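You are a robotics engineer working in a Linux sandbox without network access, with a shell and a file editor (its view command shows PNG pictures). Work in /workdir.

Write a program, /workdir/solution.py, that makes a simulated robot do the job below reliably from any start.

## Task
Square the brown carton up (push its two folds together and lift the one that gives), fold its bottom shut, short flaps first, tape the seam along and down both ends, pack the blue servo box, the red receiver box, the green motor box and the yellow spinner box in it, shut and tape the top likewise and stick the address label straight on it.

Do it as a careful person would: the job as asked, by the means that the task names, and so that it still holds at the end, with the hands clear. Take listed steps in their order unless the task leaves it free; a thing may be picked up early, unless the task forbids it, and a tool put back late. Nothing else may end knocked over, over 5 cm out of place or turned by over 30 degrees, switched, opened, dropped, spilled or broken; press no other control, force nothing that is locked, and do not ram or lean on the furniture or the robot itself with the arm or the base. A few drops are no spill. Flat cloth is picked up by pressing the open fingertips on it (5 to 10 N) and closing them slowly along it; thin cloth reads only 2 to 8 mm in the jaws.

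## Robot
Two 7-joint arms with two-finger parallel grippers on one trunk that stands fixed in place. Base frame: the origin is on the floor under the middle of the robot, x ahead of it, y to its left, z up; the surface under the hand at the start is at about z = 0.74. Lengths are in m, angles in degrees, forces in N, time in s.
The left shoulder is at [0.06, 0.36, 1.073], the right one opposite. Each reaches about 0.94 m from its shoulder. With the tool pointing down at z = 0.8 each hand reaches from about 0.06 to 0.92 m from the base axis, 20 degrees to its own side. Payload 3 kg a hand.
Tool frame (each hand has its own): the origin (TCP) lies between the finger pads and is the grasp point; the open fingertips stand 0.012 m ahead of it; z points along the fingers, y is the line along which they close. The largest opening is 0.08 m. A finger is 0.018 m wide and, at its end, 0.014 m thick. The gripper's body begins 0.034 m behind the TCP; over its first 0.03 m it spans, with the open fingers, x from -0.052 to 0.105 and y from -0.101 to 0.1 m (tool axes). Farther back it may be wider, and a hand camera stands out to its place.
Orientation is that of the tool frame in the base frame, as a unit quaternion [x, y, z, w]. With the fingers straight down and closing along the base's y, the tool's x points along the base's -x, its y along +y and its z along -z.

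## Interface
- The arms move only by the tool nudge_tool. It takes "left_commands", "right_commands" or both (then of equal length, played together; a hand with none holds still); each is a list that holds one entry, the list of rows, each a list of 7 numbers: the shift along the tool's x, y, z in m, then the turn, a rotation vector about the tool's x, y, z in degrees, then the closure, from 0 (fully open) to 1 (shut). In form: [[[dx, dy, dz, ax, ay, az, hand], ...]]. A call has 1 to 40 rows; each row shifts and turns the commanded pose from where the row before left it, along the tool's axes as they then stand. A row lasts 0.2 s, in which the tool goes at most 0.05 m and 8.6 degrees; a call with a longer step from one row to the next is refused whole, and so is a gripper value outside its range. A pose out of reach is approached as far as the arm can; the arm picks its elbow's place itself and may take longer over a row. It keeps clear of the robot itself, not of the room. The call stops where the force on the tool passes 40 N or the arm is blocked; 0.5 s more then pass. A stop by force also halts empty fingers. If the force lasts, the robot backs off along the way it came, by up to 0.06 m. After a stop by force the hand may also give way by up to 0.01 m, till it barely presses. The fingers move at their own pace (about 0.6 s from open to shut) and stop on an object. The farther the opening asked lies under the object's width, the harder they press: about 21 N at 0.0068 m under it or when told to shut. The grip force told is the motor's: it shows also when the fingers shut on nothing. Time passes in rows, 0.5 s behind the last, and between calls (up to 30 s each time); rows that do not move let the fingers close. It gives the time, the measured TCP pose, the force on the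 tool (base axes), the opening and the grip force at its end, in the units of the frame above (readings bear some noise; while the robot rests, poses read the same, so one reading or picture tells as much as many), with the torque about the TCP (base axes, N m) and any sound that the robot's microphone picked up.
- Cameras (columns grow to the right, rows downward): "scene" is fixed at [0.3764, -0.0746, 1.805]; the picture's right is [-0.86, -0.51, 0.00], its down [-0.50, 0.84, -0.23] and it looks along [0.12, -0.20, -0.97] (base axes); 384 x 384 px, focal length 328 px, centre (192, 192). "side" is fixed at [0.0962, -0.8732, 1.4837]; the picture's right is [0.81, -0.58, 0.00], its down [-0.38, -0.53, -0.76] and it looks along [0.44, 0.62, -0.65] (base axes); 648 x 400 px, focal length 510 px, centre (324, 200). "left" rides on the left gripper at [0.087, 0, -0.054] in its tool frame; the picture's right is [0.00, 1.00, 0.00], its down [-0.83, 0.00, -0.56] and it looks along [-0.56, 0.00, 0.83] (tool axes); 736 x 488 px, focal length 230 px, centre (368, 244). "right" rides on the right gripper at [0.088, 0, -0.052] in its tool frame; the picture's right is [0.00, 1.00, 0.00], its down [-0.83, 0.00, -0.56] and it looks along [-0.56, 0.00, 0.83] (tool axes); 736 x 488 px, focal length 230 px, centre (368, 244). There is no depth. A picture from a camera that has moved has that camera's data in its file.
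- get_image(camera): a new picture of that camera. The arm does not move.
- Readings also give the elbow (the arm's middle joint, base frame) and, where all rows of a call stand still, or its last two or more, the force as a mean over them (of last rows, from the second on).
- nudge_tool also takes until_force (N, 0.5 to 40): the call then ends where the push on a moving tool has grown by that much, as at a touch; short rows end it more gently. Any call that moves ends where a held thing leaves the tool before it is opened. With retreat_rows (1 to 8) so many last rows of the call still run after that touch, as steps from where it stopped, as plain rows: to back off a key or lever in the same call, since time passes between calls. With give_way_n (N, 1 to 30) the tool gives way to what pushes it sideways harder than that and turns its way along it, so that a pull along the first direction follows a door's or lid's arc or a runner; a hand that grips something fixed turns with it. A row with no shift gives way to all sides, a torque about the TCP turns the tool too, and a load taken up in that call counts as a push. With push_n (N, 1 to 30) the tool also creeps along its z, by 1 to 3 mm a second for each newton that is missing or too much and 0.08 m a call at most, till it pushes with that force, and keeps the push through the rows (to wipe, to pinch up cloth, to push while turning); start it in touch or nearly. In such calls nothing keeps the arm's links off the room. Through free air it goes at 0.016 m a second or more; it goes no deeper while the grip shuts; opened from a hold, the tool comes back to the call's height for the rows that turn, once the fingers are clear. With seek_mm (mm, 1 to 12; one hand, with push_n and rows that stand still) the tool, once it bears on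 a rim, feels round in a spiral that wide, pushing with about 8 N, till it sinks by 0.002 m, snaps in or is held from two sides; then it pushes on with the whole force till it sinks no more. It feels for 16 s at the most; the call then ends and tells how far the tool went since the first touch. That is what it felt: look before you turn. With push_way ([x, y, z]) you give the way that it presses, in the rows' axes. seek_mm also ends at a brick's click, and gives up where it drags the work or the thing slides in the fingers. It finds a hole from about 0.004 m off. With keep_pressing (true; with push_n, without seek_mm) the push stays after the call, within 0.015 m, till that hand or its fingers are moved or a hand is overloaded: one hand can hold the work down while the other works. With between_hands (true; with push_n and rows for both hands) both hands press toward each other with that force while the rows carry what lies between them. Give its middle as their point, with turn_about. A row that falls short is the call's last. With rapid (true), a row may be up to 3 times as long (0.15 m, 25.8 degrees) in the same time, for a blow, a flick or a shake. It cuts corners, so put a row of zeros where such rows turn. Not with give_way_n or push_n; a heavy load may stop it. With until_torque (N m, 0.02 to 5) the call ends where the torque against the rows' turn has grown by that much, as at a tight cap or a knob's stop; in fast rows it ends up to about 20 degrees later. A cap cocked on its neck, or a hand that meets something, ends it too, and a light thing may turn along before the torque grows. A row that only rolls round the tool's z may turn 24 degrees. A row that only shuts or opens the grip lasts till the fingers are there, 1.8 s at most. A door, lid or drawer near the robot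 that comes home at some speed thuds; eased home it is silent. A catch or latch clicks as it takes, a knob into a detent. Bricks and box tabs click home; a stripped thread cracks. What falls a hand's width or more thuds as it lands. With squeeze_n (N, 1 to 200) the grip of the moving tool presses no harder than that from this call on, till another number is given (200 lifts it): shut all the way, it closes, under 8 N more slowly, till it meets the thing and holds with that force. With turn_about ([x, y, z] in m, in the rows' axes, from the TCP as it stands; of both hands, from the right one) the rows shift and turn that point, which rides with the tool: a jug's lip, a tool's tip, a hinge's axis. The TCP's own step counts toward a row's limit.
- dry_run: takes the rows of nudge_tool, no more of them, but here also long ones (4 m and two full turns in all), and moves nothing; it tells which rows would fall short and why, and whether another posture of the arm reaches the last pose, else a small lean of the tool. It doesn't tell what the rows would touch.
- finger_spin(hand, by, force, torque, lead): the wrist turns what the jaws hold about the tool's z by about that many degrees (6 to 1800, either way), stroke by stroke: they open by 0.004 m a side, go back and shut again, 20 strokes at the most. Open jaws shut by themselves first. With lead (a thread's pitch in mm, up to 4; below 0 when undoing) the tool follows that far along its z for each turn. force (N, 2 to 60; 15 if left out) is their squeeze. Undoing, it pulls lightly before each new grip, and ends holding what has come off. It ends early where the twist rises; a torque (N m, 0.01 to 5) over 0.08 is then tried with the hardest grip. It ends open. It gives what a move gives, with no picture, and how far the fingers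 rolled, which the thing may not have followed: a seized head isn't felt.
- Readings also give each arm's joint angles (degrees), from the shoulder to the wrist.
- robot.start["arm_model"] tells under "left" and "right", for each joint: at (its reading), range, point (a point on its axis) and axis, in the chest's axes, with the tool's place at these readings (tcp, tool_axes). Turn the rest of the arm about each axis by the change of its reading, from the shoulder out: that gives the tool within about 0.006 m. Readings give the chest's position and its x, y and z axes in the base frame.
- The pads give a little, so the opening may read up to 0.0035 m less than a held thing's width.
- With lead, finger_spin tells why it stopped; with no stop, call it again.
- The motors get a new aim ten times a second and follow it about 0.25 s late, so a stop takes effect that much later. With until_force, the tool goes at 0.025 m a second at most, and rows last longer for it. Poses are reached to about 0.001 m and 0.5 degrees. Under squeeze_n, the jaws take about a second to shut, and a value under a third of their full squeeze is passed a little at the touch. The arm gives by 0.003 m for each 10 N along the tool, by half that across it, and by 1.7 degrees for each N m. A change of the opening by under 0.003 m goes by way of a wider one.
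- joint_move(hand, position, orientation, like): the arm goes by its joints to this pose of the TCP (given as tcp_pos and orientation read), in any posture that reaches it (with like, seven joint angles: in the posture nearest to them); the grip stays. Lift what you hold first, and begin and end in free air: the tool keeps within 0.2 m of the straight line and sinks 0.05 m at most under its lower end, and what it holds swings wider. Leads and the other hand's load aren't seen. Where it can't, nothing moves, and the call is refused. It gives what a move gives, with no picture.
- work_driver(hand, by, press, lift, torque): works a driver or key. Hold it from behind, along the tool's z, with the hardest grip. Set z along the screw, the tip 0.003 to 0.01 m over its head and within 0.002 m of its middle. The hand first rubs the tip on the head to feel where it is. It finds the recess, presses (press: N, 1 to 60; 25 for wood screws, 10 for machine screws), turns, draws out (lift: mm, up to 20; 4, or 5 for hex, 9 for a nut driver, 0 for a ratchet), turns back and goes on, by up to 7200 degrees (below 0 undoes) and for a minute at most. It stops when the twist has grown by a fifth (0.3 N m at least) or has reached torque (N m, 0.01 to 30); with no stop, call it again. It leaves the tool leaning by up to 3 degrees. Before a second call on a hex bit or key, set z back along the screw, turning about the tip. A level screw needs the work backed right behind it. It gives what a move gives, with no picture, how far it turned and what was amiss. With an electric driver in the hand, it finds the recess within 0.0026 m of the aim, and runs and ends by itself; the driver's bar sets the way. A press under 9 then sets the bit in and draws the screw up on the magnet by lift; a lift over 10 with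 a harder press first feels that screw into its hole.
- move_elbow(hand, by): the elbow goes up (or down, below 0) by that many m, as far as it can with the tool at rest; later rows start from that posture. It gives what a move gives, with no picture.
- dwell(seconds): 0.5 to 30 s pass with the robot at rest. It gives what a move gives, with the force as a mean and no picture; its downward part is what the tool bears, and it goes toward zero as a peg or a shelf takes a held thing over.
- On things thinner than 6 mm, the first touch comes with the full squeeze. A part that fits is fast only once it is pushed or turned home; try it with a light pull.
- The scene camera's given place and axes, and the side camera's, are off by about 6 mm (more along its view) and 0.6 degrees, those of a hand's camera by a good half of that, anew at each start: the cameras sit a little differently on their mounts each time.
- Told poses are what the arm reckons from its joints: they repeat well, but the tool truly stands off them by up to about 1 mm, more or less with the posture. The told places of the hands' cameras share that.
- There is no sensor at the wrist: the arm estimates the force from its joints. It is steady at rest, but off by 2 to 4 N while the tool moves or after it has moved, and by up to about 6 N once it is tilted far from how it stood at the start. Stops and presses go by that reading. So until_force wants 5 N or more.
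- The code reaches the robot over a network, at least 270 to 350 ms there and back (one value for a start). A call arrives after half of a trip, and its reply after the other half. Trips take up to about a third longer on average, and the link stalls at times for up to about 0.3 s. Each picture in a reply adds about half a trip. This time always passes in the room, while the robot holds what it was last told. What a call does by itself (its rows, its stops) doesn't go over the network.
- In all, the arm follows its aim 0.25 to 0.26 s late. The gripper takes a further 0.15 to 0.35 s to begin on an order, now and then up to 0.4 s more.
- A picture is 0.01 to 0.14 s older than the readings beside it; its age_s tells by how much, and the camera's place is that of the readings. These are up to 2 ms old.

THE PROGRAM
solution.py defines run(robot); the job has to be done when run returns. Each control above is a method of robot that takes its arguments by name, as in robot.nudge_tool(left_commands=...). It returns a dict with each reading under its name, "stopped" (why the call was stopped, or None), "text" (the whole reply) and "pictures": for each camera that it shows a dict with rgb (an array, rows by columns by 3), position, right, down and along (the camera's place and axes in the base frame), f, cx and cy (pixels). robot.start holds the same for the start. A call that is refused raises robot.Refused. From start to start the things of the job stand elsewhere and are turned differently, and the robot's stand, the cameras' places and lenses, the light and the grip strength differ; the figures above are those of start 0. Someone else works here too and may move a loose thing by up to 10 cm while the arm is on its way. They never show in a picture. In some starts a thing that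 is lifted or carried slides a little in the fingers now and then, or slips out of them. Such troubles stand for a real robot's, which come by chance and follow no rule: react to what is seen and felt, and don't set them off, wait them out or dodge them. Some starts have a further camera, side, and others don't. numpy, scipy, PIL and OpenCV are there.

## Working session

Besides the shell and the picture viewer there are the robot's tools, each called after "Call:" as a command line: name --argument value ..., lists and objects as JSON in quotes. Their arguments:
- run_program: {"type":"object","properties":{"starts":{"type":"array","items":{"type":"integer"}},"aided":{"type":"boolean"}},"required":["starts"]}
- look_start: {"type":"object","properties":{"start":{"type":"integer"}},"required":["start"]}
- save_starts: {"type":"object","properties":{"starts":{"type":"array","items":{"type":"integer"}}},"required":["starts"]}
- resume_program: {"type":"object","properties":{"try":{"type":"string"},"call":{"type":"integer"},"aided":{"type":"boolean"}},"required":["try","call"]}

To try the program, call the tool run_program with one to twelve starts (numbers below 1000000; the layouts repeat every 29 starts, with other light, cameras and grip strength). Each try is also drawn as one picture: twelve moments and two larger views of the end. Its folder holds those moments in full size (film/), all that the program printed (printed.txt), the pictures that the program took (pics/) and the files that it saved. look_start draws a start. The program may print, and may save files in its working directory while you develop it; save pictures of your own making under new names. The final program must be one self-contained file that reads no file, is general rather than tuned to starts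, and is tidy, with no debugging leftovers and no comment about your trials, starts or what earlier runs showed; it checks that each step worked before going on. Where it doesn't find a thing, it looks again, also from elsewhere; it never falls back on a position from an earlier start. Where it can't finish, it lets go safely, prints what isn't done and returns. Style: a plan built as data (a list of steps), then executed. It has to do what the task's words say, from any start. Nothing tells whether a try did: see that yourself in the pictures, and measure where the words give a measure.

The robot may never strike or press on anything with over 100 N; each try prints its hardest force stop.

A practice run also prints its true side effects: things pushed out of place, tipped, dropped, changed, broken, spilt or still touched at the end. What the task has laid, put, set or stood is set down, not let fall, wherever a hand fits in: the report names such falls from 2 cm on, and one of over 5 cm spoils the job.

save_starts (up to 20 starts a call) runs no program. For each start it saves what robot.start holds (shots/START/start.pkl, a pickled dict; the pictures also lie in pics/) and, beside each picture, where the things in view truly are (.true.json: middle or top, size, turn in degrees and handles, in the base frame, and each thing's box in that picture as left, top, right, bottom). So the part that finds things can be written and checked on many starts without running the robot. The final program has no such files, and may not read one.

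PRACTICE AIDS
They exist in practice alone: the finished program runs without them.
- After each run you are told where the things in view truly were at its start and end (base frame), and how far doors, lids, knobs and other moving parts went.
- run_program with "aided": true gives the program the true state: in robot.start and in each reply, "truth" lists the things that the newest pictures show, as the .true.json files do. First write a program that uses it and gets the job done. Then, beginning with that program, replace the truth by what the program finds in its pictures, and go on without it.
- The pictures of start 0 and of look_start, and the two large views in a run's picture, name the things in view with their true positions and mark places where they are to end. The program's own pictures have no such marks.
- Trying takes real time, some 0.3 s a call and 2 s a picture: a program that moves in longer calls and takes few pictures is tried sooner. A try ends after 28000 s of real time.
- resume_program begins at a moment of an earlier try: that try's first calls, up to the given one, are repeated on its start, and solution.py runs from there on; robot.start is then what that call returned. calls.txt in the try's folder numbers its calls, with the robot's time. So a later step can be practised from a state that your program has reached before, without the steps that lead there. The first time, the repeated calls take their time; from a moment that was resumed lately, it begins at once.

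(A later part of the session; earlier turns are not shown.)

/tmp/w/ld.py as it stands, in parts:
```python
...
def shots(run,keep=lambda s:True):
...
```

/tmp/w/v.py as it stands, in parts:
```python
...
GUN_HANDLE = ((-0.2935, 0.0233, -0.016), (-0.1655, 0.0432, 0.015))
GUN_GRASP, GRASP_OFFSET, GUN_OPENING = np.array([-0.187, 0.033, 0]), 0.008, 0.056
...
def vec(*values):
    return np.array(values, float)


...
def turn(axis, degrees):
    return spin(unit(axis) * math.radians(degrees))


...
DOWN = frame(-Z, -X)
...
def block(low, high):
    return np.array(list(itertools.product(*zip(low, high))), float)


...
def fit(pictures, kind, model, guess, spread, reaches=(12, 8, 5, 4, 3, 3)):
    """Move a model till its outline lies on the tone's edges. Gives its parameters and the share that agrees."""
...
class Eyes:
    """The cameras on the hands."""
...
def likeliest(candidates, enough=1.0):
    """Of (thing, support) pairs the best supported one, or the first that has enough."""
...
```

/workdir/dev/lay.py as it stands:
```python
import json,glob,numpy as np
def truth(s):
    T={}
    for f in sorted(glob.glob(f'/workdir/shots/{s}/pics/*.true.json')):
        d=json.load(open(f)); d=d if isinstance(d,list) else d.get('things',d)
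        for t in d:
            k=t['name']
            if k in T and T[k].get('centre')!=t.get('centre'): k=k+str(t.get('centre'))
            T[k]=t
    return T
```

```bash
cd /workdir; cat src/p6_job.py | sed -n 1,400p
```

```text
# ---------------------------------------------------------------- the job

# Where the hands wait, and the arms' joint angles there.
PARK = {"left": (vec(0.35, 0.35, 1.1), DOWN), "right": (vec(0.45, -0.62, 1.1), DOWN)}
POSTURE = {"left": (0, -50, 0, 157, 0, 74, 0), "right": (-33, -15, 0, 130, 0, 65, -33)}
# For taping the right shoulder is turned, to keep clear of the gun's handle. For labelling the elbow is up, clear of the left arm.
GUN_POSTURE = (0, -18, -31, 130, -10, 65, -26)
LABEL_POSTURE = (-8, 25, 16, 100, 0, 105, 100)

# Opening the flat carton: the raised wall's angle and how far each hand pushes its fold in. The fold gives only if it is
# pushed at its crease, so each new attempt pushes at another height.
OPENING = [(2, 0.012), (8, 0.012), (14, 0.008), (20, 0.005), (26, 0.003), (31, 0.002), (36, 0.002)]
CREASE_HEIGHTS = (0, -0.0017, 0.0017)

# The tape gun's way, in stretches. Each has the roller's stations as (x beyond the carton's end, z over its top, pitch),
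# a pace, and perhaps the push (x, z) with which the carton should bear the roller at its end.
# Up the far end the roller dabs the tape on, since the grip yields under a steady push in that direction.
DABS = [station for z in (-0.044, -0.031, -0.018, -0.005) for station in [(0.009, z - 0.001, 112)] + [(0.002, z, 112)] * 4]
UP_FAR_END = [
    ([(0.03, 0.045, 102), (0.021, 0, 108), (0.019, -0.05, 112)], 0.015, None),
    (DABS, 0.003, None),
    ([(0.004, 0.012, 112), (0.003, 0.019, 108), (-0.006, 0.019, 97), (-0.008, 0.012, 95)], 0.003, (0, 2)),
    ([(-0.014, 0.008, 93)], 0.003, (0, 8)),
    ([(-0.034, 0.008, 89)], 0.005, (0, 8)),
    ([(-0.068, 0.008, 85)], 0.006, (0, 8)),
]
DOWN_NEAR_END = [
    ([(-0.105, 0.008, 83)], 0.008, (0, 8)),
    ([(-0.062, 0.008, 80)], 0.008, (0, 8)),
    ([(-0.025, 0.008, 72), (0.002, 0.008, 62)], 0.008, None),
    ([(0.016, 0.008, 55), (0.015, -0.003, 20), (0.007, -0.005, 20)], 0.004, (-6, 0)),
    ([(0.007, -0.017, 20)], 0.004, (-6, 0)),
    ([(0.007, -0.044, 20)], 0.006, None),
    ([(0.018, -0.05, 25), (0.02, -0.05, 55), (0.064, -0.05, 55)], 0.005, None),
    ([(0.074, 0.05, 62)], 0.02, None),
]
GUN_STIFFNESS = 2000

# Where the left camera looks at the carton from, as (x, y, height over it); the right one stands opposite.
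SIDE_VIEWS = (-0.08, 0.2, 0.17), (0.05, 0.22, 0.26)


class Roller:
    """Leads the held tape gun over the carton. Its slide along the handle is felt, its slide across is seen."""

    def __init__(self, arms, eyes, carton):
        self.arms, self.eyes, self.carton = arms, eyes, carton
        self.handle = (block(*GUN_HANDLE) - GUN_GRASP - Z * GRASP_OFFSET) @ DOWN
        self.slide, self.first, self.rest = np.zeros(3), np.zeros(3), None
        self.see_slide()
        self.first, self.slide = self.slide, np.zeros(3)

    def see_slide(self):
        require(self.arms.width("right") > 0.01, "the tape gun slipped out")
        slide, support = self.eyes.slide_of(*self.eyes.look("right"), "red", self.handle, Z, (0, 5, -5, 10, -10, 15, -15))
        if support > 0.5:
            self.slide[1:] = (slide - self.first)[1:]

    def run(self, stretches, end):
        arms, site, top = self.arms, self.carton.site, self.carton.top()
        for stations, pace, push in stretches:
            self.see_slide()
            way = placed(site, [taping(end * (LENGTH + x), top + z, pitch) for x, z, pitch in stations])
            arms.go("right", *(allow_for(self.slide, pose) for pose in way), pace=pace, degrees=3.5)
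            self.rest = arms.force("right") if self.rest is None else self.rest
            if push:
                wanted = vec(push[0], 0, push[1])
                missing = (wanted - arms.force("right") + self.rest) @ unit(wanted)
                self.slide[0] = np.clip(self.slide[0] + missing / GUN_STIFFNESS, -0.02, 0.012)


class Job:
    def __init__(self, robot):
        self.arms = Arms(robot)
        self.eyes = Eyes(robot, self.arms)
        self.stages, self.sites, self.packed = stages(), {}, {}
        self.bench = self.carton = self.doubted = self.sought = self.gun_home = None
        self.laden, self.put_down = (), None
        self.crease_heights = itertools.cycle(CREASE_HEIGHTS)

    # ---- getting about, and looking

    def ceiling(self):
        """The height at which a hand passes over everything."""
        return max(TABLE + 0.115, np.vstack(self.carton.pieces())[:, 2].max() + 0.03) if self.carton else TABLE + 0.16

    def reach(self, site, left=None, right=None, opening=0.0):
        """Take the empty hands over everything to poses of a site's frame. A hand without a pose gets out of the way."""
        poses = {hand: pose for hand, pose in zip(HANDS, (left, right)) if pose and hand not in self.laden}
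        self.arms.opening.update({hand: width for hand, width in zip(HANDS, np.broadcast_to(opening, 2)) if hand in poses})
        self.arms.travel(self.ceiling() + 0.1 * bool(self.laden), **{**PARK, **dict(zip(poses, placed(site, poses.values())))})
        self.arms.settle()

    def park(self, *hands, posture=None):
        """Take empty hands to where they wait, and undo what their arms have wound up."""
        for hand in hands:
            with contextlib.suppress(OutOfReach):
                self.arms.travel(self.ceiling() + 0.06, **{hand: PARK[hand]}, tries=1)
            self.arms.take_posture(hand, PARK[hand], posture or POSTURE[hand])

    def look_from(self, **views):
        self.reach((0, 0, 0), **{hand: within_reach(hand, pose) for hand, pose in views.items()}, opening=0.08)
        return self.eyes.look(*(hand for hand in views if hand not in self.laden))

    def look_over(self, site, height, aside=0.13):
        """Two pictures of a place, by the nearer hand."""
        hand = "left" if site[1] > -0.22 else "right"
        views = placed((*site[:2], 0), [facing(-aside, y, height, TABLE) for y in (-0.05, 0.05)])
        return [picture for pose in views for picture in self.look_from(**{hand: pose})]

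    def hidden(self, pictures, *things):
        for picture, thing in itertools.product(pictures, things):
            picture.hide(thing.pieces())
        return pictures

    def locate(self, name, pictures, finder, *hiding, enough=0.5, otherwise=None):
        """Find a thing in the pictures, and look closer if they leave a doubt."""
        thing, support = finder(self.hidden(pictures, *hiding))
        if support < enough:
            closer = self.hidden(self.look_over(thing.site, max(self.ceiling() + 0.1, 1.0)), *hiding)
            thing, support = likeliest([(thing, min(support, 0.4)), finder(closer), finder(pictures + closer)])
        require(support > 0.35 or otherwise, f"the {name} isn't found")
        return thing if support > 0.35 else otherwise

    def take_stock(self):
        """Find everything that is still on the table."""
        pictures = self.eyes.survey(self.ceiling())
        bench = self.bench = self.bench or Bench(*table_edges(pictures), leaflet_foot(pictures))
        self.carton = self.carton or self.locate("carton", pictures, lambda seen: find_flat(seen, bench))
        tall = [self.carton] * (self.carton.middle is not None)
        bench.feeder = bench.feeder or self.locate("label", pictures, lambda seen: find_feeder(seen, bench), *tall)
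        bench.gun = self.locate("tape gun", pictures, lambda seen: find_gun(seen, bench), *tall, otherwise=self.gun_home)
        for name in BOXES:
            if name not in self.packed:
                self.locate_box(name, self.hidden(pictures, bench.gun))

    def locate_box(self, name, pictures):
        """A box stands on the table, unless it has fallen into the carton or onto something."""
        bench, (x, y, _) = self.bench, self.carton.site
        box, support = find_box(pictures, name, bench.area(), [TABLE])
        if support < 0.5 and self.carton.middle == ON_BOTTOM:
            bases = [FLOOR] + [other.base + other.size[2] for other in self.packed.values()]
            inside, more = find_box(self.look_over(self.carton.site, 1.04, 0.04), name, (x - 0.1, x + 0.1, y - 0.07, y + 0.07), bases)
            if more > max(support, 0.25):
                self.packed[name] = inside
                bench.boxes.pop(name, None)
                return
        strayed = name == self.sought or (name in bench.boxes and math.dist(box.site[:2], bench.boxes[name].site[:2]) > 0.012)
        if support < 0.5 or strayed:
            bases, region = TABLE + vec(0, 0.02, 0.04, 0.075, 0.115), np.add(bench.area(), (-0.02, 0, 0, 0.05))
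            box = self.locate(f"{name} box", pictures, lambda seen: find_box(seen, name, region, bases), bench.gun, enough=1.1)
        bench.boxes[name] = box

    def see_carton(self):
        """Look at the carton from two sides and take its site and angles from the pictures, which are given back."""
        corners, pictures = np.vstack(self.carton.pieces()), []
        middle, top = (corners.min(axis=0) + corners.max(axis=0)) / 2, corners[:, 2].max()
        for x, y, above in SIDE_VIEWS:
            height, target = max(top, TABLE + 0.1) + above, max(top - 0.04, TABLE)
            pair = placed((*middle[:2], 0), [facing(x, y, height, target), facing(-x, -y, height, target)])
            pictures += self.look_from(**dict(zip(HANDS, pair)))
            carton, support = self.carton.seek(pictures)
            if support > 0.52 and len(pictures) > 1:
                break
        require(support > 0.4, "the carton isn't found")
        self.carton = carton
        return pictures

    def confirm_carton(self, *hands):
        """A last look from close by; gives the carton's site. A doubt that a full look has cleared isn't raised again."""
        carton, doubted = self.carton, self.doubted
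        found, support = carton.fitted(self.eyes.look(*hands), carton.values(), 4, reaches=(20, 12, 8, 5, 4, 3))
        if support > 0.4 and gap(found.site, carton.site) < 0.019:
            return found.site
        self.doubted = carton.site
        require(doubted is not None and gap(doubted, carton.site) < 0.005, "the carton seems to have moved")
        return carton.site

    # ---- the boxes

    def home_in(self, name, hand, kind, shape, site, pose_at, distances):
        """Bring a hand nearer to a thing in stages, with a look at each. Gives the thing's site."""
        for distance in distances:
            seen, support = fit(self.eyes.look(hand), kind, standing(lambda: shape), site, (0.006, 0.006, 5))
            require(support > 0.2 and gap(seen, site) < 0.016, f"the {name} isn't where it was")
            site = seen
            self.arms.go(hand, backed(pose_at(site), distance), **({"pace": 0.03} if distance else {"until_force": 10}))
        require(agree(self.arms.pose(hand), pose_at(site), 0.005, 6), f"the hand met something at the {name}")
        return site

    def pick(self, name, grasp):
        """Take a box up. Gives its corners in the tool's frame. A grasp that fails is remembered as a miss."""
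        arms, box, hand = self.arms, self.bench.boxes[name], grasp.hand
        self.sought = name
        self.bench.misses.append((hand, box.pose(grasp, grasp.askew)))
        self.reach((0, 0, 0), **{hand: backed(box.pose(grasp, grasp.askew), 0.075)}, opening=box.opening(grasp))
        box.site = self.home_in(f"{name} box", hand, name, box_shape(box.size, box.base), box.site,
                                lambda site: Box(site, box.size, box.base).pose(grasp, grasp.askew), (0.03, 0))
        require(-0.0065 < arms.grip(hand, 0) - box.width(grasp) < 0.0035 + 0.0004 * abs(grasp.askew), f"the {name} box isn't gripped")
        self.bench.misses.pop()
        pose = arms.aim[hand]
        self.laden, self.put_down = (hand,), lambda: self.put_back(hand, pose)
        arms.go(hand, moved(backed(pose, 0.04), Z * 0.005), pace=0.02)
        p, R = box.pose(grasp)
        return (box.corners() - p) @ R

    def bring(self, name, hand, pose):
        """Carry a box over everything to the hand's pose."""
        self.arms.travel(self.ceiling() + self.bench.boxes[name].size[2] - 0.004, **{hand: pose})
        require(self.arms.width(hand) > 0.01, f"the {name} box slipped out")

    def set_down(self, hand, pose):
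        """Lower the box from over the pose till it stands, and let it go."""
        arms = self.arms
        arms.go(hand, moved(pose, Z * 0.025), pace=0.025)
        arms.go(hand, moved(pose, Z * -0.002), until_force=8, pace=0.005)
        width = arms.width(hand)
        arms.grip(hand, min(width + 0.012, 0.08) if width > 0.01 else 0.06)
        self.laden, self.put_down = (), None
        arms.shift(hand, Z * 0.06, pace=0.015)

    def put_back(self, hand, pose):
        if self.arms.width(hand) > 0.01:
            self.arms.travel(self.ceiling() + 0.05, **{hand: moved(pose, Z * 0.04)})
            self.set_down(hand, pose)

    def put_aside(self, name, busy, carton):
        """Move a box out of the busy points, to where it can be taken from beside the carton's solids."""
        bench, box = self.bench, self.bench.boxes[name]
        grasp = bench.best_grasp(box, bench.solids(name) + self.carton.solids())
        there = bench.spot_for(name, grasp, busy, carton)
        pose = standing_on(self.pick(name, grasp), there.pose(grasp)[1], there)
        self.bring(name, grasp.hand, moved(pose, Z * 0.045))
        self.set_down(grasp.hand, pose)
        self.check_box(name, grasp.hand, there)
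        bench.boxes[name] = there

    def check_box(self, name, hand, there):
        shape = box_shape(there.size, there.base)
        site, support = fit(self.eyes.look(hand), name, standing(lambda: shape), there.site, (0.006, 0.006, 5))
        require(support > 0.22 and gap(site, there.site) < 0.035, f"the {name} box doesn't stand where it was put")
        there.site, self.sought = site, None

    def choose_sites(self):
        """Where to work. Gives the points that the work takes up."""
        self.sites = {name: stage.best_site(self.bench) for name, stage in self.stages.items() if name != "label"}
        lying, site = self.stages["lying"], self.carton.site
        if gap(site, self.sites["lying"]) < 0.012 or lying.cost(self.bench, site) < lying.cost(self.bench, self.sites["lying"]) + 0.03:
            self.sites["lying"] = site
        swept = [at(between_site, filled(tube_shape(2))) for between_site in self.bench.slide(site, self.sites["lying"])]
        return thinned(np.vstack([at(site, self.stages[name].points) for name, site in self.sites.items()] + swept))

    def make_room(self):
        """Put aside the boxes that are in the way of the work, or couldn't be got at beside the open carton."""
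        if self.carton.angles[0] > 15:
            return
        bench, busy = self.bench, self.choose_sites()
        carton = Carton(self.sites["top up"], ON_BOTTOM, (-45, -20, -75, -75)).solids()
        waiting = [name for name, box in bench.boxes.items() if clearance(busy, box.solids()) < ELBOW_ROOM
                   or bench.packing_grasp(box, bench.solids(name) + carton).shortfall > 0.004]
        while waiting:
            name = min(waiting, key=lambda n: bench.best_grasp(bench.boxes[n], bench.solids(n)).shortfall)
            waiting.remove(name)
            self.put_aside(name, busy, carton)

    def slot(self, box, grasp, side):
        """The box as it would stand at one side of the carton, on the floor or on a packed one; the hand's orientation."""
        offset = side * max(0.032, box.size[grasp.quarter % 2] / 2 + 0.004)
        site = beside(self.carton.site, 0, offset, -90 * (side + grasp.quarter))
        column = Box(site, (*box.size[:2], 0.2)).solids()
        tops = [other.base + other.size[2] for other in self.packed.values() if clearance(filled([other.corners()]), column) < -0.006]
        there = Box(site, box.size, max([FLOOR] + tops))
        return there, there.pose(grasp._replace(tilt=PACKING_TILTS[0]))[1]

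    def pack(self, name):
        if name in self.packed:
            return
        arms, bench, carton = self.arms, self.bench, self.carton.solids()
        if bench.packing_grasp(bench.boxes[name], bench.solids(name) + carton).shortfall > 0.005:
            self.put_aside(name, at(self.carton.site, self.stages["top up"].points), carton)
        box = bench.boxes[name]
        grasp = bench.packing_grasp(box, bench.solids(name) + carton)
        side, corners = min((1, -1), key=lambda side: self.slot(box, grasp, side)[0].base), self.pick(name, grasp)
        there, R = self.slot(box, grasp, side)
        self.bring(name, "right", (vec(*there.site[:2], 1.0), R))
        self.carton.site = self.confirm_carton("right")
        there, R = self.slot(box, grasp, side)
        pose = standing_on(corners, R, there)
        arms.go("right", moved(pose, Z * (0.92 - pose[0][2])))
        self.set_down("right", pose)
        arms.go("right", moved(pose, Z * (1.0 - pose[0][2])))
        self.check_box(name, "right", there)
        self.packed[name] = there
        del bench.boxes[name]

    # ---- the carton

    def slide_carton(self):
        """Draw the flat carton under two fingertips to the place where it is opened."""
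        self.see_carton()
        arms, start, goal = self.arms, self.carton.site, self.sites["lying"]
        if gap(start, goal) < 0.012 or self.carton.angles[0] > 15:
            return
        self.reach(start, right=on_flat(0.07), opening=0.08)
        self.confirm_carton("right")
        arms.move(right=placed(start, [on_flat(0.015)]))
        arms.move(right=placed(start, [on_flat(-0.004)]), pace=0.004)
        arms.move(right=[placed(site, [on_flat(-0.004)])[0] for site in self.bench.slide(start, goal)], pace=0.012, degrees=3)
        arms.shift("right", Z * 0.03, pace=0.01)
        self.carton.site = goal
        self.see_carton()
        self.make_room()
        require(gap(self.carton.site, self.sites["lying"]) < 0.012, "the flat carton didn't follow the fingers")

    def take_folds(self, pair):
        """Bring the hands from above and from outside to these poses at the lying carton's folds."""
        outside = [moved(pose, Y * out) for pose, out in zip(pair, (0.014, -0.018))]
        self.reach(self.carton.site, *(moved(pose, Z * 0.1) for pose in outside), opening=(0, 0.08))
        self.confirm_carton(*HANDS)
        self.arms.pair(self.carton.site, [[moved(pose, Z * 0.008) for pose in outside]], pace=0.02)
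        self.arms.pair(self.carton.site, [outside, pair], pace=0.003)

    def open_carton(self):
        """Push the folds together and lift the right one, so far that the carton stays half open."""
        if self.carton.angles[0] > 15:
            return
        arms, site, up = self.arms, self.carton.site, next(self.crease_heights)

        def folds(stations):
            return [(backstop(angle, inward), in_fold(angle, inward, up)) for angle, inward in stations]

        start = max(2, self.carton.angles[0] - 1)
        way = [(start, 0.002)] + [(max(angle, start), inward) for angle, inward in OPENING]
        self.take_folds(*folds(way[:1]))
        arms.pair(site, folds(way[1:3]), pace=0.0025)
        arms.pair(site, folds(way[3:]), pace=0.006)
        gave = (arms.force("left") - arms.force("right"))[1] / 2 < 13
        if gave:
            arms.pair(site, folds((angle, 0.002) for angle in ramp(40, 76, 4)), pace=0.006, degrees=3)
            arms.wait(3)
        back = [(angle, 0.002) for angle in (ramp(72, 24, 4) if gave else ramp(30, 2, 4))]
        arms.pair(site, folds(back + [(back[-1][0], -0.012)]), pace=0.012)
        self.see_carton()
        require(self.carton.angles[0] > 15, "the fold didn't give")

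    def square_up(self):
        """Lead the half-open carton's top over to the left, so far that it springs back square.

        The left hand stops its base till the right one presses on its top."""
        arms, site, first = self.arms, self.carton.site, min(self.carton.angles[0] - 1, 70)
        rising = [(backstop(a, 0.002, 0.0007), astride(a, np.interp(a, (60, 77), (0.008, 0.003)))) for a in ramp(first, 77, 4)]
        upright = beside(site, 0, -0.01)
        self.take_folds(rising[0])
        arms.pair(site, rising[1:], pace=0.008, degrees=3)
        arms.move(right=placed(upright, [astride(90, up) for up in (0.003, -0.001, -0.006)]), pace=0.008)
        arms.shift("left", at((0, 0, site[2]), (0, 0.04, 0.05)), at((0, 0, site[2]), (0, 0.14, 0.2)), pace=0.02)
        arms.move(right=placed(upright, [astride(a, np.interp(a, (100, 120), (-0.006, -0.003))) for a in ramp(90, 135, 2)]))
        arms.wait(3)
        back = [astride(a, np.interp(a, (80, 132), (0.008, 0))) for a in ramp(132, 80, 3)]
        arms.move(right=placed(upright, back + [moved(back[-1], Z * 0.06)]))
        self.carton = Carton(upright, None, [88])
        self.see_carton()
        require(abs(self.carton.angles[0] - 90) < 6, "the carton isn't square")

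    def stand_up(self):
        """Take the carton between both hands and tip it onto its top flaps."""
        if self.carton.middle is not None:
            return
        arms, (x, y, _) = self.arms, self.sites["bottom up"]
        site, goal = beside(self.carton.site, 0, -0.108 * cos(self.carton.angles[0])), vec(x, y, 0)
        z, half = TABLE + 0.108, LENGTH - 0.0017
        self.reach(site, *clamp(z + 0.12, LENGTH + 0.03, 35, 0))
        self.confirm_carton(*HANDS)
        arms.pair(site, [clamp(z, LENGTH + 0.03, 35, 0), clamp(z, LENGTH + 0.007, 35, 0)], pace=0.025)
        arms.pair(site, [clamp(z, half, 35, 0)], pace=0.004)
        arms.pair(site, [clamp(z + 0.03, half, 35, 0), clamp(z + 0.1, half, 10, 0)], pace=0.01, degrees=3)
        self.carry([(between_site, clamp(z + 0.1, half, 10, roll, roll / 6000))
                    for between_site, roll in zip(np.linspace(site, goal, 19), np.linspace(0, 90, 19))])
        arms.pair(goal, [clamp(ON_FLAPS + 0.02, half, 15, 90, 0.015)], pace=0.012)
        arms.pair(goal, [clamp(ON_FLAPS, out, 15, 90, 0.015) for out in (half, LENGTH + 0.007, LENGTH + 0.04)], pace=0.004)
        self.carton = Carton((x, y, 90), ON_FLAPS, (0, 0, 0, 0))
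        self.see_carton()

    def carry(self, stations, **options):
        """Move both hands, with the carton between them, through (site, pair of poses in its frame)."""
        self.laden, self.put_down = HANDS, lambda: self.lower(*HANDS)
        self.arms.move(*zip(*(placed(site, pair) for site, pair in stations)), **options)
        self.laden, self.put_down = (), None

    def lower(self, *hands):
        self.arms.move(**{hand: [moved(self.arms.aim[hand], Z * -0.18)] for hand in hands}, until_force=6)

    def fold_bottom_short_flaps(self):
        arms, site = self.arms, self.carton.site
        self.reach(site, *on_short_flaps(-25, 0.08), opening=0.08)
        self.confirm_carton(*HANDS)
        arms.pair(site, [on_short_flaps(a) for a in [*ramp(-25, 90, 10), *ramp(95, 155, 5)]])
        arms.wait(4)
```

```bash
cd /workdir; cat src/p6_job.py | sed -n 400,770p; cat src/p7_run.py
```

```text
        arms.wait(4)
        arms.pair(site, [on_short_flaps(a) for a in ramp(150, 60, 5)] + [on_short_flaps(60, 0.1)])
        self.carton.angles[:2] = 85
        self.see_carton()
        require(min(self.carton.angles[:2]) > 60, "the short flaps didn't stay down")

    def turn_lengthwise(self):
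        """Pinch a long flap and turn the carton, so that its seam will point away from the robot."""
        arms, site, goal = self.arms, self.carton.site, self.sites["bottom up"]
        if abs(site[2] - goal[2]) < 12:
            return
        self.reach(site, right=pinching(0.07), opening=0.04)
        self.confirm_carton("right")
        arms.move(right=placed(site, [pinching(0)]), pace=0.02)
        require(arms.grip("right", 0) > 0.0008, "the long flap isn't gripped")
        way = [placed(between_site, [pinching(0.004)])[0] for between_site in np.linspace(site, goal, 19)]
        arms.move(right=way + placed(goal, [pinching(0)]), pace=0.015)
        arms.grip("right", 0.032)
        arms.shift("right", Z * 0.06)
        self.carton.site = goal
        self.see_carton()
        require(abs(self.carton.site[2] - goal[2]) < 12, "the carton didn't turn")

    def shut_long_flaps(self, x=0.0):
        """Press one long flap down with each hand, so far beyond the carton's middle. Gives the site of that place."""
        site, middle, first = beside(self.carton.site, x, 0), self.carton.middle, min(*self.carton.angles[2:], 45) - 18
        outside = [moved(pose, Y * 0.012 * side) for pose, side in zip(on_long_flaps(middle, first), (1, -1))]
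        self.reach(site, *(moved(pose, Z * 0.08) for pose in outside))
        self.confirm_carton(*HANDS)
        self.arms.pair(site, [outside] + [on_long_flaps(middle, a) for a in ramp(first, 95, 5)], pace=0.03)
        return site

    def fold_long_flaps(self):
        site, middle = self.shut_long_flaps(), self.carton.middle
        self.arms.wait(6)
        way = [on_long_flaps(middle, a) for a in ramp(90, 30, 5)]
        self.arms.pair(site, way + [[moved(pose, Z * 0.06) for pose in way[-1]]])
        self.carton.angles[2:] = 45
        self.see_carton()
        require(min(self.carton.angles[2:]) > 25, "the long flaps didn't stay down")

    def shift_carton(self, stage, extra=lambda sites: 0):
        """If the carton stands badly for the next work, take it between both hands to a better site."""
        arms, stage, site = self.arms, self.stages[stage], self.carton.site
        goal = stage.best_site(self.bench, extra)
        if stage.cost(self.bench, site) + extra(site[None]) < stage.cost(self.bench, goal) + extra(goal[None]) + 0.035:
            return
        z, half = self.carton.middle + 0.015, WIDTH - 0.0012
        self.reach(site, *clamp(z + 0.15, WIDTH + 0.05, 40, 90))
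        self.confirm_carton(*HANDS)
        arms.pair(site, [clamp(z + 0.02, WIDTH + 0.03, 28, 90), clamp(z, WIDTH + 0.008, 28, 90)], pace=0.025)
        arms.pair(site, [clamp(z, half, 28, 90), clamp(z + 0.004, half, 28, 90)], pace=0.003)
        self.carry([(between_site, clamp(z + 0.004, half, 28, 90)) for between_site in np.linspace(site, goal, 6)], pace=0.008, degrees=2)
        arms.pair(goal, [clamp(z, half, 28, 90), clamp(z, WIDTH + 0.008, 28, 90)], pace=0.003)
        arms.pair(goal, [clamp(z + 0.02, WIDTH + 0.04, 28, 90), clamp(z + 0.15, WIDTH + 0.05, 45, 90)], pace=0.025)
        self.carton.site = goal
        self.see_carton()

    def turn_over(self):
        if self.carton.middle == ON_BOTTOM:
            return
        arms, site, goal = self.arms, self.carton.site, self.sites["top up"]
        z, end, half = ON_FLAPS - 0.015, ON_BOTTOM + 0.0155, WIDTH - 0.0012
        self.reach(site, *clamp(z + 0.2, WIDTH + 0.08, 70, 0))
        arms.pair(site, [clamp(z + 0.2, WIDTH + 0.08, 40, -45), clamp(z + 0.15, WIDTH + 0.04, 35, -90)])
        self.confirm_carton(*HANDS)
        arms.pair(site, [clamp(z, WIDTH + 0.022, 35, -90), clamp(z, WIDTH + 0.007, 35, -90)], pace=0.025)
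        arms.pair(site, [clamp(z, half, 35, -90)], pace=0.004)
        arms.pair(site, [clamp(z + 0.03, half, 35, -90), clamp(z + 0.11, half, 10, -90)], pace=0.01, degrees=3)
        self.carry([(between_site, clamp(z + 0.11, half, 10, roll))
                    for between_site, roll in zip(np.linspace(site, goal, 29), np.linspace(-90, 90, 29))])
        arms.pair(goal, [clamp(end + 0.08, half, 28, 90), clamp(end + 0.01, half, 28, 90)], pace=0.01, degrees=3)
        arms.pair(goal, [clamp(end, half, 28, 90), clamp(end, WIDTH + 0.007, 28, 90)], pace=0.004)
        arms.pair(goal, [clamp(end + 0.02, WIDTH + 0.04, 28, 90), clamp(end + 0.2, WIDTH + 0.06, 50, 90)], pace=0.02)
        self.carton = Carton(goal, ON_BOTTOM, (0, 0, 0, 0))
        self.see_carton()

    def spread_long_flaps(self):
        """Bend the long flaps outward, to make way for the hand."""
        arms, site = self.arms, self.carton.site
        first = max(self.carton.angles[2:]) + 8
        self.reach(site, *(moved(pose, Z * 0.06) for pose in in_long_flaps(first, 0.004)))
        self.confirm_carton(*HANDS)
        arms.pair(site, [in_long_flaps(first, 0.004)] + [in_long_flaps(a) for a in ramp(first, -125, 5)], pace=0.02)
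        arms.wait(2)
        arms.pair(site, [in_long_flaps(a) for a in ramp(-115, -55, 10)] + [[moved(pose, Z * 0.08) for pose in in_long_flaps(-55)]])
        self.carton.angles[2:] = -60
        self.see_carton()
        require(max(self.carton.angles[2:]) < -40, "the long flaps didn't stay spread")

    def bend_short_flaps(self, folding, ends, hold):
        """Top up: the left hand holds the carton down while the right one bends each short flap to its angle."""
        arms, site = self.arms, self.carton.site
        self.reach(site, left=on_rim(0.09), opening=0 if folding else 0.08)
        self.confirm_carton("left")
        arms.move(left=placed(site, [on_rim(0.008)]), pace=0.02)
        arms.move(left=placed(site, [on_rim(-0.007)]), pace=0.004)
        arms.opening["right"] = 0
        for inward, angle, end in zip((X, -X), self.carton.angles, ends):
            first = angle - 10 if folding else angle + 6
            start = on_short_flap(inward, first, folding, 0.005)
            arms.travel(self.ceiling(), right=placed(site, [moved(start, Z * 0.04)])[0])
            arms.move(right=placed(site, [start] + [on_short_flap(inward, a, folding) for a in ramp(first, end, 5)]), pace=0.02)
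            arms.wait(hold)
            back = [on_short_flap(inward, a, folding) for a in ramp(end, 85 if folding else -15, 7)]
            arms.move(right=placed(site, back + [moved(back[-1], Z * 0.06)]))
        arms.move(left=placed(site, [on_rim(0.04)]), pace=0.02)

    def spread_short_flaps(self):
        self.bend_short_flaps(False, (-75, -25), 0.5)
        self.carton.angles[:2] = -35, -10
        self.see_carton()
        require(max(self.carton.angles[:2]) < 3, "the short flaps didn't stay spread")

    def fold_top_short_flaps(self):
        self.see_carton()
        self.bend_short_flaps(True, (155, 155), 4)
        self.carton.angles[:2] = 88
        self.see_carton()
        require(min(self.carton.angles[:2]) > 60, "the short flaps didn't stay down")

    # ---- tape and label

    def grip_gun(self, *hold):
        """Close the right hand on the gun's handle. A grasp that fails is remembered as a miss."""
        arms, gun = self.arms, self.bench.gun
        self.park("right", posture=GUN_POSTURE)
        self.bench.misses.append(("right", gun.grasp(*hold)))
        arms.opening["right"] = GUN_OPENING
        arms.travel(self.ceiling(), right=backed(gun.grasp(*hold), 0.16))
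        self.bench.gun = Gun(self.home_in("tape gun", "right", "gun", gun_shape(*gun.lie), gun.site,
                                          lambda site: Gun(site, gun.lie).grasp(*hold), (0.06, 0)), gun.lie)
        require(abs(arms.grip("right", 0) - (0.031 if gun.quarter % 2 else 0.021)) < 0.006, "the tape gun isn't gripped")
        self.bench.misses.pop()
        return self.bench.gun

    def take_gun(self, backward=0):
        """Its place is kept in mind till it lies there again."""
        gun = self.grip_gun(backward)
        self.gun_home = self.gun_home or gun
        self.laden, self.put_down = ("right",), lambda: self.lay_gun(gun, backward)

    def leave_gun(self, there):
        self.arms.grip("right", GUN_OPENING)
        self.bench.gun, self.laden, self.put_down = there, (), None
        self.arms.go("right", backed(self.arms.aim["right"], 0.15), pace=0.015)

    def drag_gun(self, hold):
        """Draw a gun that is hemmed in out into the open."""
        self.grip_gun(*hold)
        way = self.bench.gun_drag(hold, self.carton.solids())
        require(not self.arms.go("right", *(gun.grasp(*hold) for gun in way), degrees=3, until_force=15), "the tape gun is caught")
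        self.leave_gun(way[-1])

    def carry_gun(self, goal, load):
        arms = self.arms
        arms.go("right", *self.bench.gun_way(arms.aim["right"], goal, load, self.carton.solids()), pace=0.03, degrees=6)
        require(arms.width("right") > 0.01, "the tape gun slipped out")

    def lay_gun(self, there, backward=0):
        arms, pose = self.arms, there.grasp(backward)
        if arms.width("right") < 0.01:
            return
        self.carry_gun(moved(pose, Z * 0.03), there.load(backward))
        arms.go("right", pose, pace=0.005, until_force=10)
        require(arms.width("right") > 0.01, "the tape gun slipped out")
        self.gun_home = None if there is self.gun_home else self.gun_home
        self.leave_gun(there)

    def regrip_gun(self, backward):
        """Hang the gun in the left hand, which turns it, and take it again the proper way."""
        arms, gun = self.arms, self.bench.gun
        twist = 90 + 90 * gun.quarter
        self.carry_gun(moved(hanging_gun(backward), Z * gun.out), gun.load(backward))
        arms.opening["left"] = 0.05
        arms.travel(HANDOVER[2] + 0.135, left=on_hanging_gun(90, 0.045))
        require(not arms.go("left", on_hanging_gun(90), until_force=8), "the left hand met the tape gun")
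        require(arms.grip("left", 0) > 0.014, "the left hand missed the tape gun")
        self.laden, self.put_down = ("left",), lambda: self.lower("left")
        arms.grip("right", 0.07)
        arms.shift("right", Y * -0.085, pace=0.02)
        arms.move([on_hanging_gun(angle) for angle in np.linspace(90, twist, 13)],
                  [hanging_gun(angle, 0.085) for angle in np.linspace(backward, 0, 13)])
        require(not arms.go("right", hanging_gun(0), until_force=8), "the right hand met the tape gun")
        require(arms.grip("right", 0) > 0.014, "the tape gun slipped out")
        self.laden, self.put_down = ("right",), lambda: self.lay_gun(self.gun_home)
        arms.grip("left", 0.05)
        arms.shift("left", Z * 0.045, vec(0, 0.2, 0.045))

    def fetch_gun(self):
        """If the gun has slipped out of the hand, bring it back to its place."""
        bench, gun, carton = self.bench, self.bench.gun, self.carton.solids()
        if not self.gun_home or (not gun.quarter and gap(gun.middle(), self.gun_home.middle()) < 0.025):
            return
        self.park("left")
        least, hold = bench.gun_hold(gun, carton, itertools.product((0, 180), (0, 0.04, 0.075), (0, -15, 15, -30, 30)))
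        if bench.gun_hold(gun, carton)[0] > least + 0.003:
            self.drag_gun(hold)
        _, (backward,) = bench.gun_hold(bench.gun, carton)
        self.take_gun(backward)
        if backward or gun.quarter:
            self.regrip_gun(backward)
        self.lay_gun(self.gun_home)

    def hold_shut(self):
        """Shut the long flaps and leave the left hand on them. Gives the carton's site, which that may have changed."""
        arms, site, top = self.arms, self.carton.site, self.carton.top()
        self.shut_long_flaps(0.065)
        arms.shift("left", Z * 0.009)
        arms.opening["left"] = 0.024
        arms.move(left=placed(site, [over_seam(top, 0.007)]), pace=0.012)
        arms.move(left=placed(site, [over_seam(top, -0.005)]), pace=0.004)
        arms.shift("right", Z * 0.03)
        self.carton.angles[:], arms.opening["right"] = 90, 0.08
        arms.travel(self.ceiling(), right=within_reach("right", placed(site, [facing(0.05, -0.22, top + 0.2, top - 0.04)])[0]))
        seen = self.confirm_carton("right")
        self.carton.site = seen if gap(seen, site) > 0.004 else site
        return self.carton.site

    def tape(self, stage):
        """The left hand holds the flaps shut; the gun runs up the far end, along the seam and down the near end."""
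        arms, top = self.arms, self.carton.top()
        if min(self.carton.angles[2:]) > 70 and self.is_taped():
            return
        self.fetch_gun()
        self.shift_carton(stage)
        site = self.hold_shut()
        self.take_gun()
        roller = Roller(arms, self.eyes, self.carton)
        self.carry_gun(placed(site, [taping(LENGTH + 0.03, top + 0.045, 102)])[0], self.gun_home.load())
        roller.run(UP_FAR_END, 1)
        arms.move(left=placed(site, [over_seam(top, 0.045), moved(over_seam(top, 0.065), Y * 0.08)]), pace=0.02)
        arms.opening["left"] = 0
        arms.move(left=placed(site, [beside_seam(top, 0.05, 0.03), beside_seam(top, 0.01)]), pace=0.02)
        arms.move(left=placed(site, [beside_seam(top, -0.005)]), pace=0.005)
        roller.run(DOWN_NEAR_END, -1)
        arms.move(left=placed(site, [beside_seam(top, 0.03, 0.02), beside_seam(top, 0.15, 0.15)]), pace=0.02)
        self.lay_gun(self.gun_home)
        self.see_carton()
        require(self.is_taped(), "the tape doesn't cover the seam and both ends")

    def is_taped(self):
        views = zip(HANDS, placed(self.carton.site, at_ends(self.carton.top())))
        seam, *ends = tape_cover([self.look_from(**{hand: pose})[0] for hand, pose in views], self.carton)
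        return seam > 0.9 and min(ends) > 0.75

    def take_label(self):
        arms, feeder = self.arms, self.bench.feeder
        hand = np.vstack([hand_points(pose, 0.03) for pose in placed(feeder.site, [at_label(ahead, 0.008) for ahead in (0, -0.025)])])
        self.shift_carton("label", lambda sites: np.array([
            12 * lack(0.008, clearance(hand, Carton(site, ON_BOTTOM, (90,) * 4).solids()[:1])) for site in sites]))
        self.park(*HANDS)
        self.reach(feeder.site, right=at_label(-0.03, 0.09), opening=0.032)
        site, support = find_label(self.eyes.look("right"), feeder.site)
        self.bench.feeder = feeder if support > 0.55 else None
        require(self.bench.feeder, "the label isn't where it was")
        arms.move(right=placed(site, [at_label(-0.025, 0.006)]), pace=0.02)
        arms.move(right=placed(site, [at_label(0, 0.006), at_label(0, 0.002)]), pace=0.005)
        arms.grip("right", 0)
        arms.move(right=placed(site, [at_label(-0.003, 0.02)]), pace=0.004)
        arms.move(right=placed(site, [at_label(-0.01, 0.1)]), pace=0.008)
        require(find_label(self.eyes.look("right"), site)[1] < 0.6, "the label didn't come off its feeder")
        self.laden = ("right",)

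    def stick_label(self):
        """Lay the label down from its free end on; the left fingers hold it while the right ones let go."""
        if not self.laden:
            return
        arms, site = self.arms, self.carton.site
        above = placed(site, [moved(laying(51), Z * 0.1)])[0]
        self.park("left")
        arms.travel(TABLE + 0.28, right=above, pace=0.025, degrees=6)
        arms.take_posture("right", above, LABEL_POSTURE)
        self.confirm_carton("right")
        arms.move(right=placed(site, [moved(laying(51), Z * 0.04)]), pace=0.015)
        arms.travel(self.ceiling(), left=placed(site, [at_held_label()])[0])
        slide, support = self.eyes.slide_of(*self.eyes.look("left", hiding=False), "paper", HELD_LABEL, X)
        require(support > 0.2, "the label isn't in the fingers")
        slide *= np.abs(slide / (0.004, 0.004, 2)).max() > 1

        def lay(poses, **options):
            arms.go("right", *(allow_for(slide, pose) for pose in placed(site, poses)), **options)

        lay([moved(laying(51), Z * 0.04)])
        lay([laying(a) for a in ramp(51, 13, 6)], pace=0.005)
        self.laden, arms.opening["left"] = (), 0
        arms.travel(self.ceiling(), left=placed(site, [moved(on_label(0.015, 0.05), Y * 0.1)])[0])
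        arms.move(left=placed(site, [on_label(0.015, 0.03)]), pace=0.02)
        arms.move(left=placed(site, [on_label(0.015, -0.003)]), pace=0.005)
        arms.grip("right", 0.012)
        lay([moved(laying(13, 50), vec(0.028, 0, 0.008))], pace=0.002, degrees=3)
        lay([moved(laying(13, 50), vec(0.035, 0, 0.06))], pace=0.008)
        arms.move(left=placed(site, [on_label(0.015, 0.025)]), pace=0.006)
        self.park("right")

    def press_label(self):
        """Press the label on, from its near end to its far one, and see that it lies flat and straight."""
        site = self.carton.site
        self.reach(site, left=on_label(0.05, 0.03))
        self.arms.move(left=placed(site, [on_label(along, up) for along in (0.05, 0.08, 0.1) for up in (0.025, -0.003, 0.025)]), pace=0.006)
        pictures = self.see_carton()
        label, support = find_label(pictures, beside(self.carton.site, LABEL_END[0] + LABEL[0] / 2, LABEL_END[1]), LABEL_END[2], 3)
        require(support > 0.5, "the label doesn't lie flat on the carton")
        require(abs(label[2] - self.carton.site[2]) < 6, "the label is askew")

    # ---- after a setback, and at the end

    def clear_hands(self):
        self.reach((0, 0, 0))

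    def draw_off(self, hands):
        arms = self.arms
        for hand in hands:
            if arms.opening[hand] == 0:
                arms.grip(hand, min(arms.width(hand) + 0.012, 0.08))
            with contextlib.suppress(OutOfReach):
                arms.go(hand, moved(backed(arms.aim[hand], 0.025), Z * 0.015), pace=0.01)
        self.park(*hands)

    def let_go(self):
        """Draw the hands off the work, and put down what they hold, unless it is the label."""
        laden = self.laden
        with contextlib.suppress(Trouble):
            self.arms.move(*([self.arms.aim[hand]] * 5 for hand in HANDS))
        self.draw_off([hand for hand in HANDS if hand not in laden])
        if self.put_down:
            self.put_down()
            self.laden, self.put_down = (), None
            self.draw_off(laden)

    def recover(self):
        """Let go, and look at everything anew."""
        self.let_go()
        if self.carton:
            self.see_carton()
        if self.carton and not self.laden:
            self.take_stock()


# After a setback, the work goes back by so many steps.
Step = namedtuple("Step", "name action arguments back", defaults=((), 0))

PLAN = [
    Step("find the things", Job.take_stock),
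    Step("make room", Job.make_room),
    Step("bring the flat carton into reach", Job.slide_carton, back=1),
    Step("push its folds together and lift the one that gives", Job.open_carton, back=2),
    Step("square it up", Job.square_up, back=3),
    Step("stand it bottom up", Job.stand_up),
    Step("fold the bottom's short flaps", Job.fold_bottom_short_flaps),
    Step("turn it lengthwise", Job.turn_lengthwise),
    Step("fold the bottom's long flaps", Job.fold_long_flaps),
    Step("tape the bottom", Job.tape, ["bottom up"]),
    Step("have the tape gun back in its place", Job.fetch_gun),
    Step("turn the carton over", Job.turn_over),
    Step("spread the top's long flaps", Job.spread_long_flaps),
    Step("spread the top's short flaps", Job.spread_short_flaps),
    Step("pack the blue servo box", Job.pack, ["blue"]),
    Step("pack the red receiver box", Job.pack, ["red"]),
    Step("pack the green motor box", Job.pack, ["green"]),
    Step("pack the yellow spinner box", Job.pack, ["yellow"]),
    Step("fold the top's short flaps", Job.fold_top_short_flaps),
    Step("fold the top's long flaps", Job.fold_long_flaps),
    Step("tape the top", Job.tape, ["top up"]),
    Step("take the label", Job.take_label),
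    Step("stick the label on", Job.stick_label),
    Step("press it on", Job.press_label),
    Step("leave the tape gun in its place", Job.fetch_gun),
    Step("clear the hands", Job.clear_hands),
]
ATTEMPTS = 7


def attempt(robot, name, action, *arguments):
    """Tells whether the action went through."""
    try:
        action(*arguments)
        return True
    except (Trouble, robot.Refused, ValueError) as trouble:
        print(f"While trying to {name}: {trouble}")
        return False


def run(robot):
    job, index, settled, setbacks = Job(robot), 0, True, [0] * len(PLAN)
    while index < len(PLAN) and max(setbacks) < ATTEMPTS:
        step = PLAN[index]
        if not settled:
            settled = attempt(robot, "find the things again", job.recover)
            setbacks[index] += not settled
        elif attempt(robot, step.name, step.action, job, *step.arguments):
            index += 1
        else:
            setbacks[index] += 1
            index, settled = index - step.back, False
    if index < len(PLAN):
        attempt(robot, "let go", job.let_go)
        print("Not done: " + "; ".join(step.name for step in PLAN[index:]))
    else:
        print("The carton is packed, taped and labelled.")
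```

```bash
cd /workdir; cat > /tmp/w/t3.py <<'EOF'
from ld import *
import re
class A:
    def pose(s,h): return vec(*s.r['right_tcp_pos']), Rotation.from_quat(s.r['right_orientation']).as_matrix()
def one(e,picture,corners,start):
    p,R=e.arms.pose('right')
    def model(values):
        x, z, pitch, y, bent = values
        return [p + (corners @ (turn(Y, pitch) @ turn(Z, bent)).T + vec(x, y, z)) @ R.T]
    v,q=fit([picture], 'red', model, vec(*start, 0, 0), (0.006, 0.005, 5, 0.001, 2),(24, 16, 12, 8, 5, 3, 3))
    return v[:3],q
for run in sys.argv[1:]:
    P=shots(run,keep=lambda s:s['who'].startswith('tape') and s['hand']=='right' and 0.015<s['reading']['right_width']<0.03)
    e=Eyes(None,A()); handle=(block(*GUN_HANDLE) - GUN_GRASP - Z * GRASP_OFFSET) @ DOWN; out=[]; out0=[]
    last=0; lt=-1e9
    for p in P:
        e.arms.r=p.meta['reading']
        t=e.arms.r['clock']
        if t-lt>25: last=0; out.append('|'); out0.append('|')
        lt=t
        v0,q0=one(e,p,handle,(0,0,0)); out0.append(f"{v0[2]:.1f}/{v0[1]*1000:.0f}/{q0*100:.0f}")
        best=one(e,p,handle,(0,0,last))
        if best[1]<0.85:
            o=likeliest((one(e,p,handle,(0,0,last+d)) for d in (5,-5,10,-10,15,-15)),0.85)
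            if o[1]>0.85 or o[1]>best[1]+0.15: best=o
        v,q=best
        if q>0.5: last=v[2]
        out.append(f"{v[2]:.1f}/{v[1]*1000:.0f}/{q*100:.0f}")
    print(run,'OLD',' '.join(out0)); print(run,'NEW',' '.join(out))
EOF
cd /tmp/w; time python t3.py 088:98 086:61 088:89 088:94
```

```text
088:98 OLD | -0.5/0/95 9.2/-0/94 9.3/0/91 9.2/0/89 9.1/0/93 9.1/0/90 9.2/-0/91 9.0/0/82 9.3/0/93 9.3/-0/94 9.1/-1/85 -0.9/-1/40 -0.3/2/52 -0.2/2/53 11.5/-2/76 | -0.6/1/94 5.4/2/51 5.5/2/54 11.7/-0/86 4.5/2/53 11.1/-0/77 4.8/2/53 4.4/2/52 11.3/-0/82 10.1/0/92 10.1/-1/91 9.8/-0/82 9.9/-0/73 9.8/-1/72 9.9/-1/77 | -0.4/0/95 2.7/0/93 2.6/0/91 2.5/-1/92 2.0/-0/88 1.9/-0/91 1.9/-0/92 2.0/-0/86 2.0/0/92 2.0/-1/93 2.0/-0/94 1.7/-1/82 1.7/-1/83 1.6/-1/77 2.0/-1/88 | -0.3/1/95 2.7/1/93 2.6/1/96 2.5/-0/94 2.4/1/93 2.3/0/92 2.1/0/91 2.3/0/94 2.4/0/93 2.2/0/95 2.2/0/92 2.2/-0/96 2.1/-0/94 1.8/-1/84 1.8/-1/88
088:98 NEW | -0.5/0/95 9.2/-0/94 9.6/1/97 9.5/1/94 9.4/1/95 9.4/1/86 9.7/1/92 9.3/1/91 9.7/1/95 9.6/1/95 9.5/0/95 12.4/-1/64 11.0/-1/68 11.0/-1/65 11.7/-1/81 | -0.6/1/94 12.0/0/90 12.1/1/96 11.8/-0/84 11.9/1/94 12.0/1/86 12.3/2/86 11.5/1/82 11.6/0/81 10.6/1/92 10.5/0/93 10.1/0/81 10.1/0/75 10.1/-0/75 10.2/0/81 | -0.4/0/95 2.7/0/93 2.7/0/94 2.6/-0/94 2.1/0/91 2.0/-0/91 2.0/-0/93 2.1/0/86 2.1/0/92 2.0/-1/93 2.0/-0/94 2.3/0/92 1.9/-1/87 2.3/-0/87 2.2/-1/90 | -0.3/1/95 2.7/0/93 2.7/1/96 2.7/0/94 2.5/1/97 2.4/1/95 2.3/0/93 2.5/1/93 2.5/1/95 2.4/1/95 2.3/0/94 2.3/0/97 2.3/-0/94 2.0/-0/89 2.0/-0/91
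086:61 OLD | -0.1/0/95 -0.2/-0/89 -0.3/-0/90 -0.3/-0/94 0.2/-0/88 0.1/1/91 0.4/1/88 0.4/1/89 0.5/1/95 0.5/1/91 0.3/0/91 -2.5/-0/51 -2.7/0/56 -2.7/0/66 0.1/0/89 | 0.0/-0/95 0.1/-1/93 0.1/-1/88 0.1/-1/91 0.2/-0/93 0.4/-0/91 0.5/0/90 0.6/0/93 0.6/0/94 1.0/1/94 0.7/1/91 -3.1/-1/74 -2.6/-1/62 -1.9/-1/78 0.3/-1/88
086:61 NEW | -0.1/0/95 -0.2/-0/89 -0.3/-0/90 -0.4/-0/94 0.1/-0/90 0.2/1/91 0.3/1/93 0.4/1/89 0.6/1/97 0.6/2/90 0.9/1/86 0.8/1/67 -7.1/-6/76 -4.7/-2/72 0.1/0/89 | 0.0/-0/95 0.1/-1/93 0.2/-0/90 0.1/-1/91 0.3/-0/93 0.4/-0/91 0.5/0/90 0.6/0/93 0.6/1/94 0.9/1/89 1.0/1/89 -0.0/-1/83 -5.7/-5/79 -3.5/-3/80 0.7/-0/90
088:89 OLD | -0.5/1/93 -0.6/0/90 -0.9/0/88 -0.5/0/93 -0.6/-0/87 -0.5/-0/91 -0.5/-0/91 -0.7/-0/88 -0.5/-0/89 -0.3/-0/74 -0.8/-0/85 -0.3/0/87 -0.4/-0/85 -0.3/-0/77 -0.1/-0/86 | -0.5/1/94 2.0/0/92 1.8/0/87 2.3/1/89 1.8/-0/90 1.8/0/87 1.7/-0/80 1.5/0/83 1.7/0/82 2.0/0/72 2.1/1/76 1.8/0/79 1.9/1/90 1.7/0/84 1.8/0/89
088:89 NEW | -0.5/1/93 -0.6/0/92 -0.9/0/89 -0.6/-0/91 -0.7/-0/87 -0.6/-0/91 -0.6/-0/92 -0.8/-0/88 -0.6/-0/89 -0.3/-0/73 -0.1/0/92 -0.3/0/88 -0.4/-0/87 -0.3/-0/77 -0.1/-0/87 | -0.5/1/94 2.0/0/89 2.0/1/89 2.4/1/94 2.0/0/93 2.0/0/89 1.8/-0/81 1.9/1/89 1.9/0/83 2.1/0/75 2.2/1/79 2.4/1/88 2.1/1/93 2.4/1/92 2.0/1/89
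088:94 OLD | -1.0/1/97 -0.3/0/97 -0.1/0/96 -0.2/-0/94 -0.2/-0/94 -0.3/0/94 -0.4/0/93 0.6/1/88 0.5/1/86 0.6/1/99 -0.0/-0/96 -0.0/-0/96 -0.2/-0/95 0.2/-0/98 -0.3/-1/94 | -0.9/1/97 -0.0/-0/97 -0.2/0/95 -0.1/-0/97 -0.0/-0/96 -0.1/0/93 0.0/0/90 0.4/1/86 0.4/1/89 0.8/1/88 -0.2/-0/95 0.1/0/97 -0.1/0/98 0.2/0/97 -0.0/-0/96
088:94 NEW | -1.0/1/97 -0.4/0/97 -0.1/-0/96 -0.2/-0/94 -0.2/-0/96 -0.3/0/94 -0.4/0/93 0.6/1/87 0.5/1/86 0.9/1/90 0.0/-0/96 -0.0/-0/96 -0.2/-0/95 0.2/-0/98 -0.3/-1/94 | -0.9/1/97 -0.1/-0/97 -0.2/0/95 -0.1/-0/97 -0.0/-0/96 -0.1/0/93 0.0/0/88 0.4/1/86 0.4/1/89 0.9/1/88 -0.1/-0/96 0.1/0/97 -0.1/0/98 0.2/0/97 -0.0/-0/96
real	0m7.556s
user	0m6.849s
sys	0m0.833s
```

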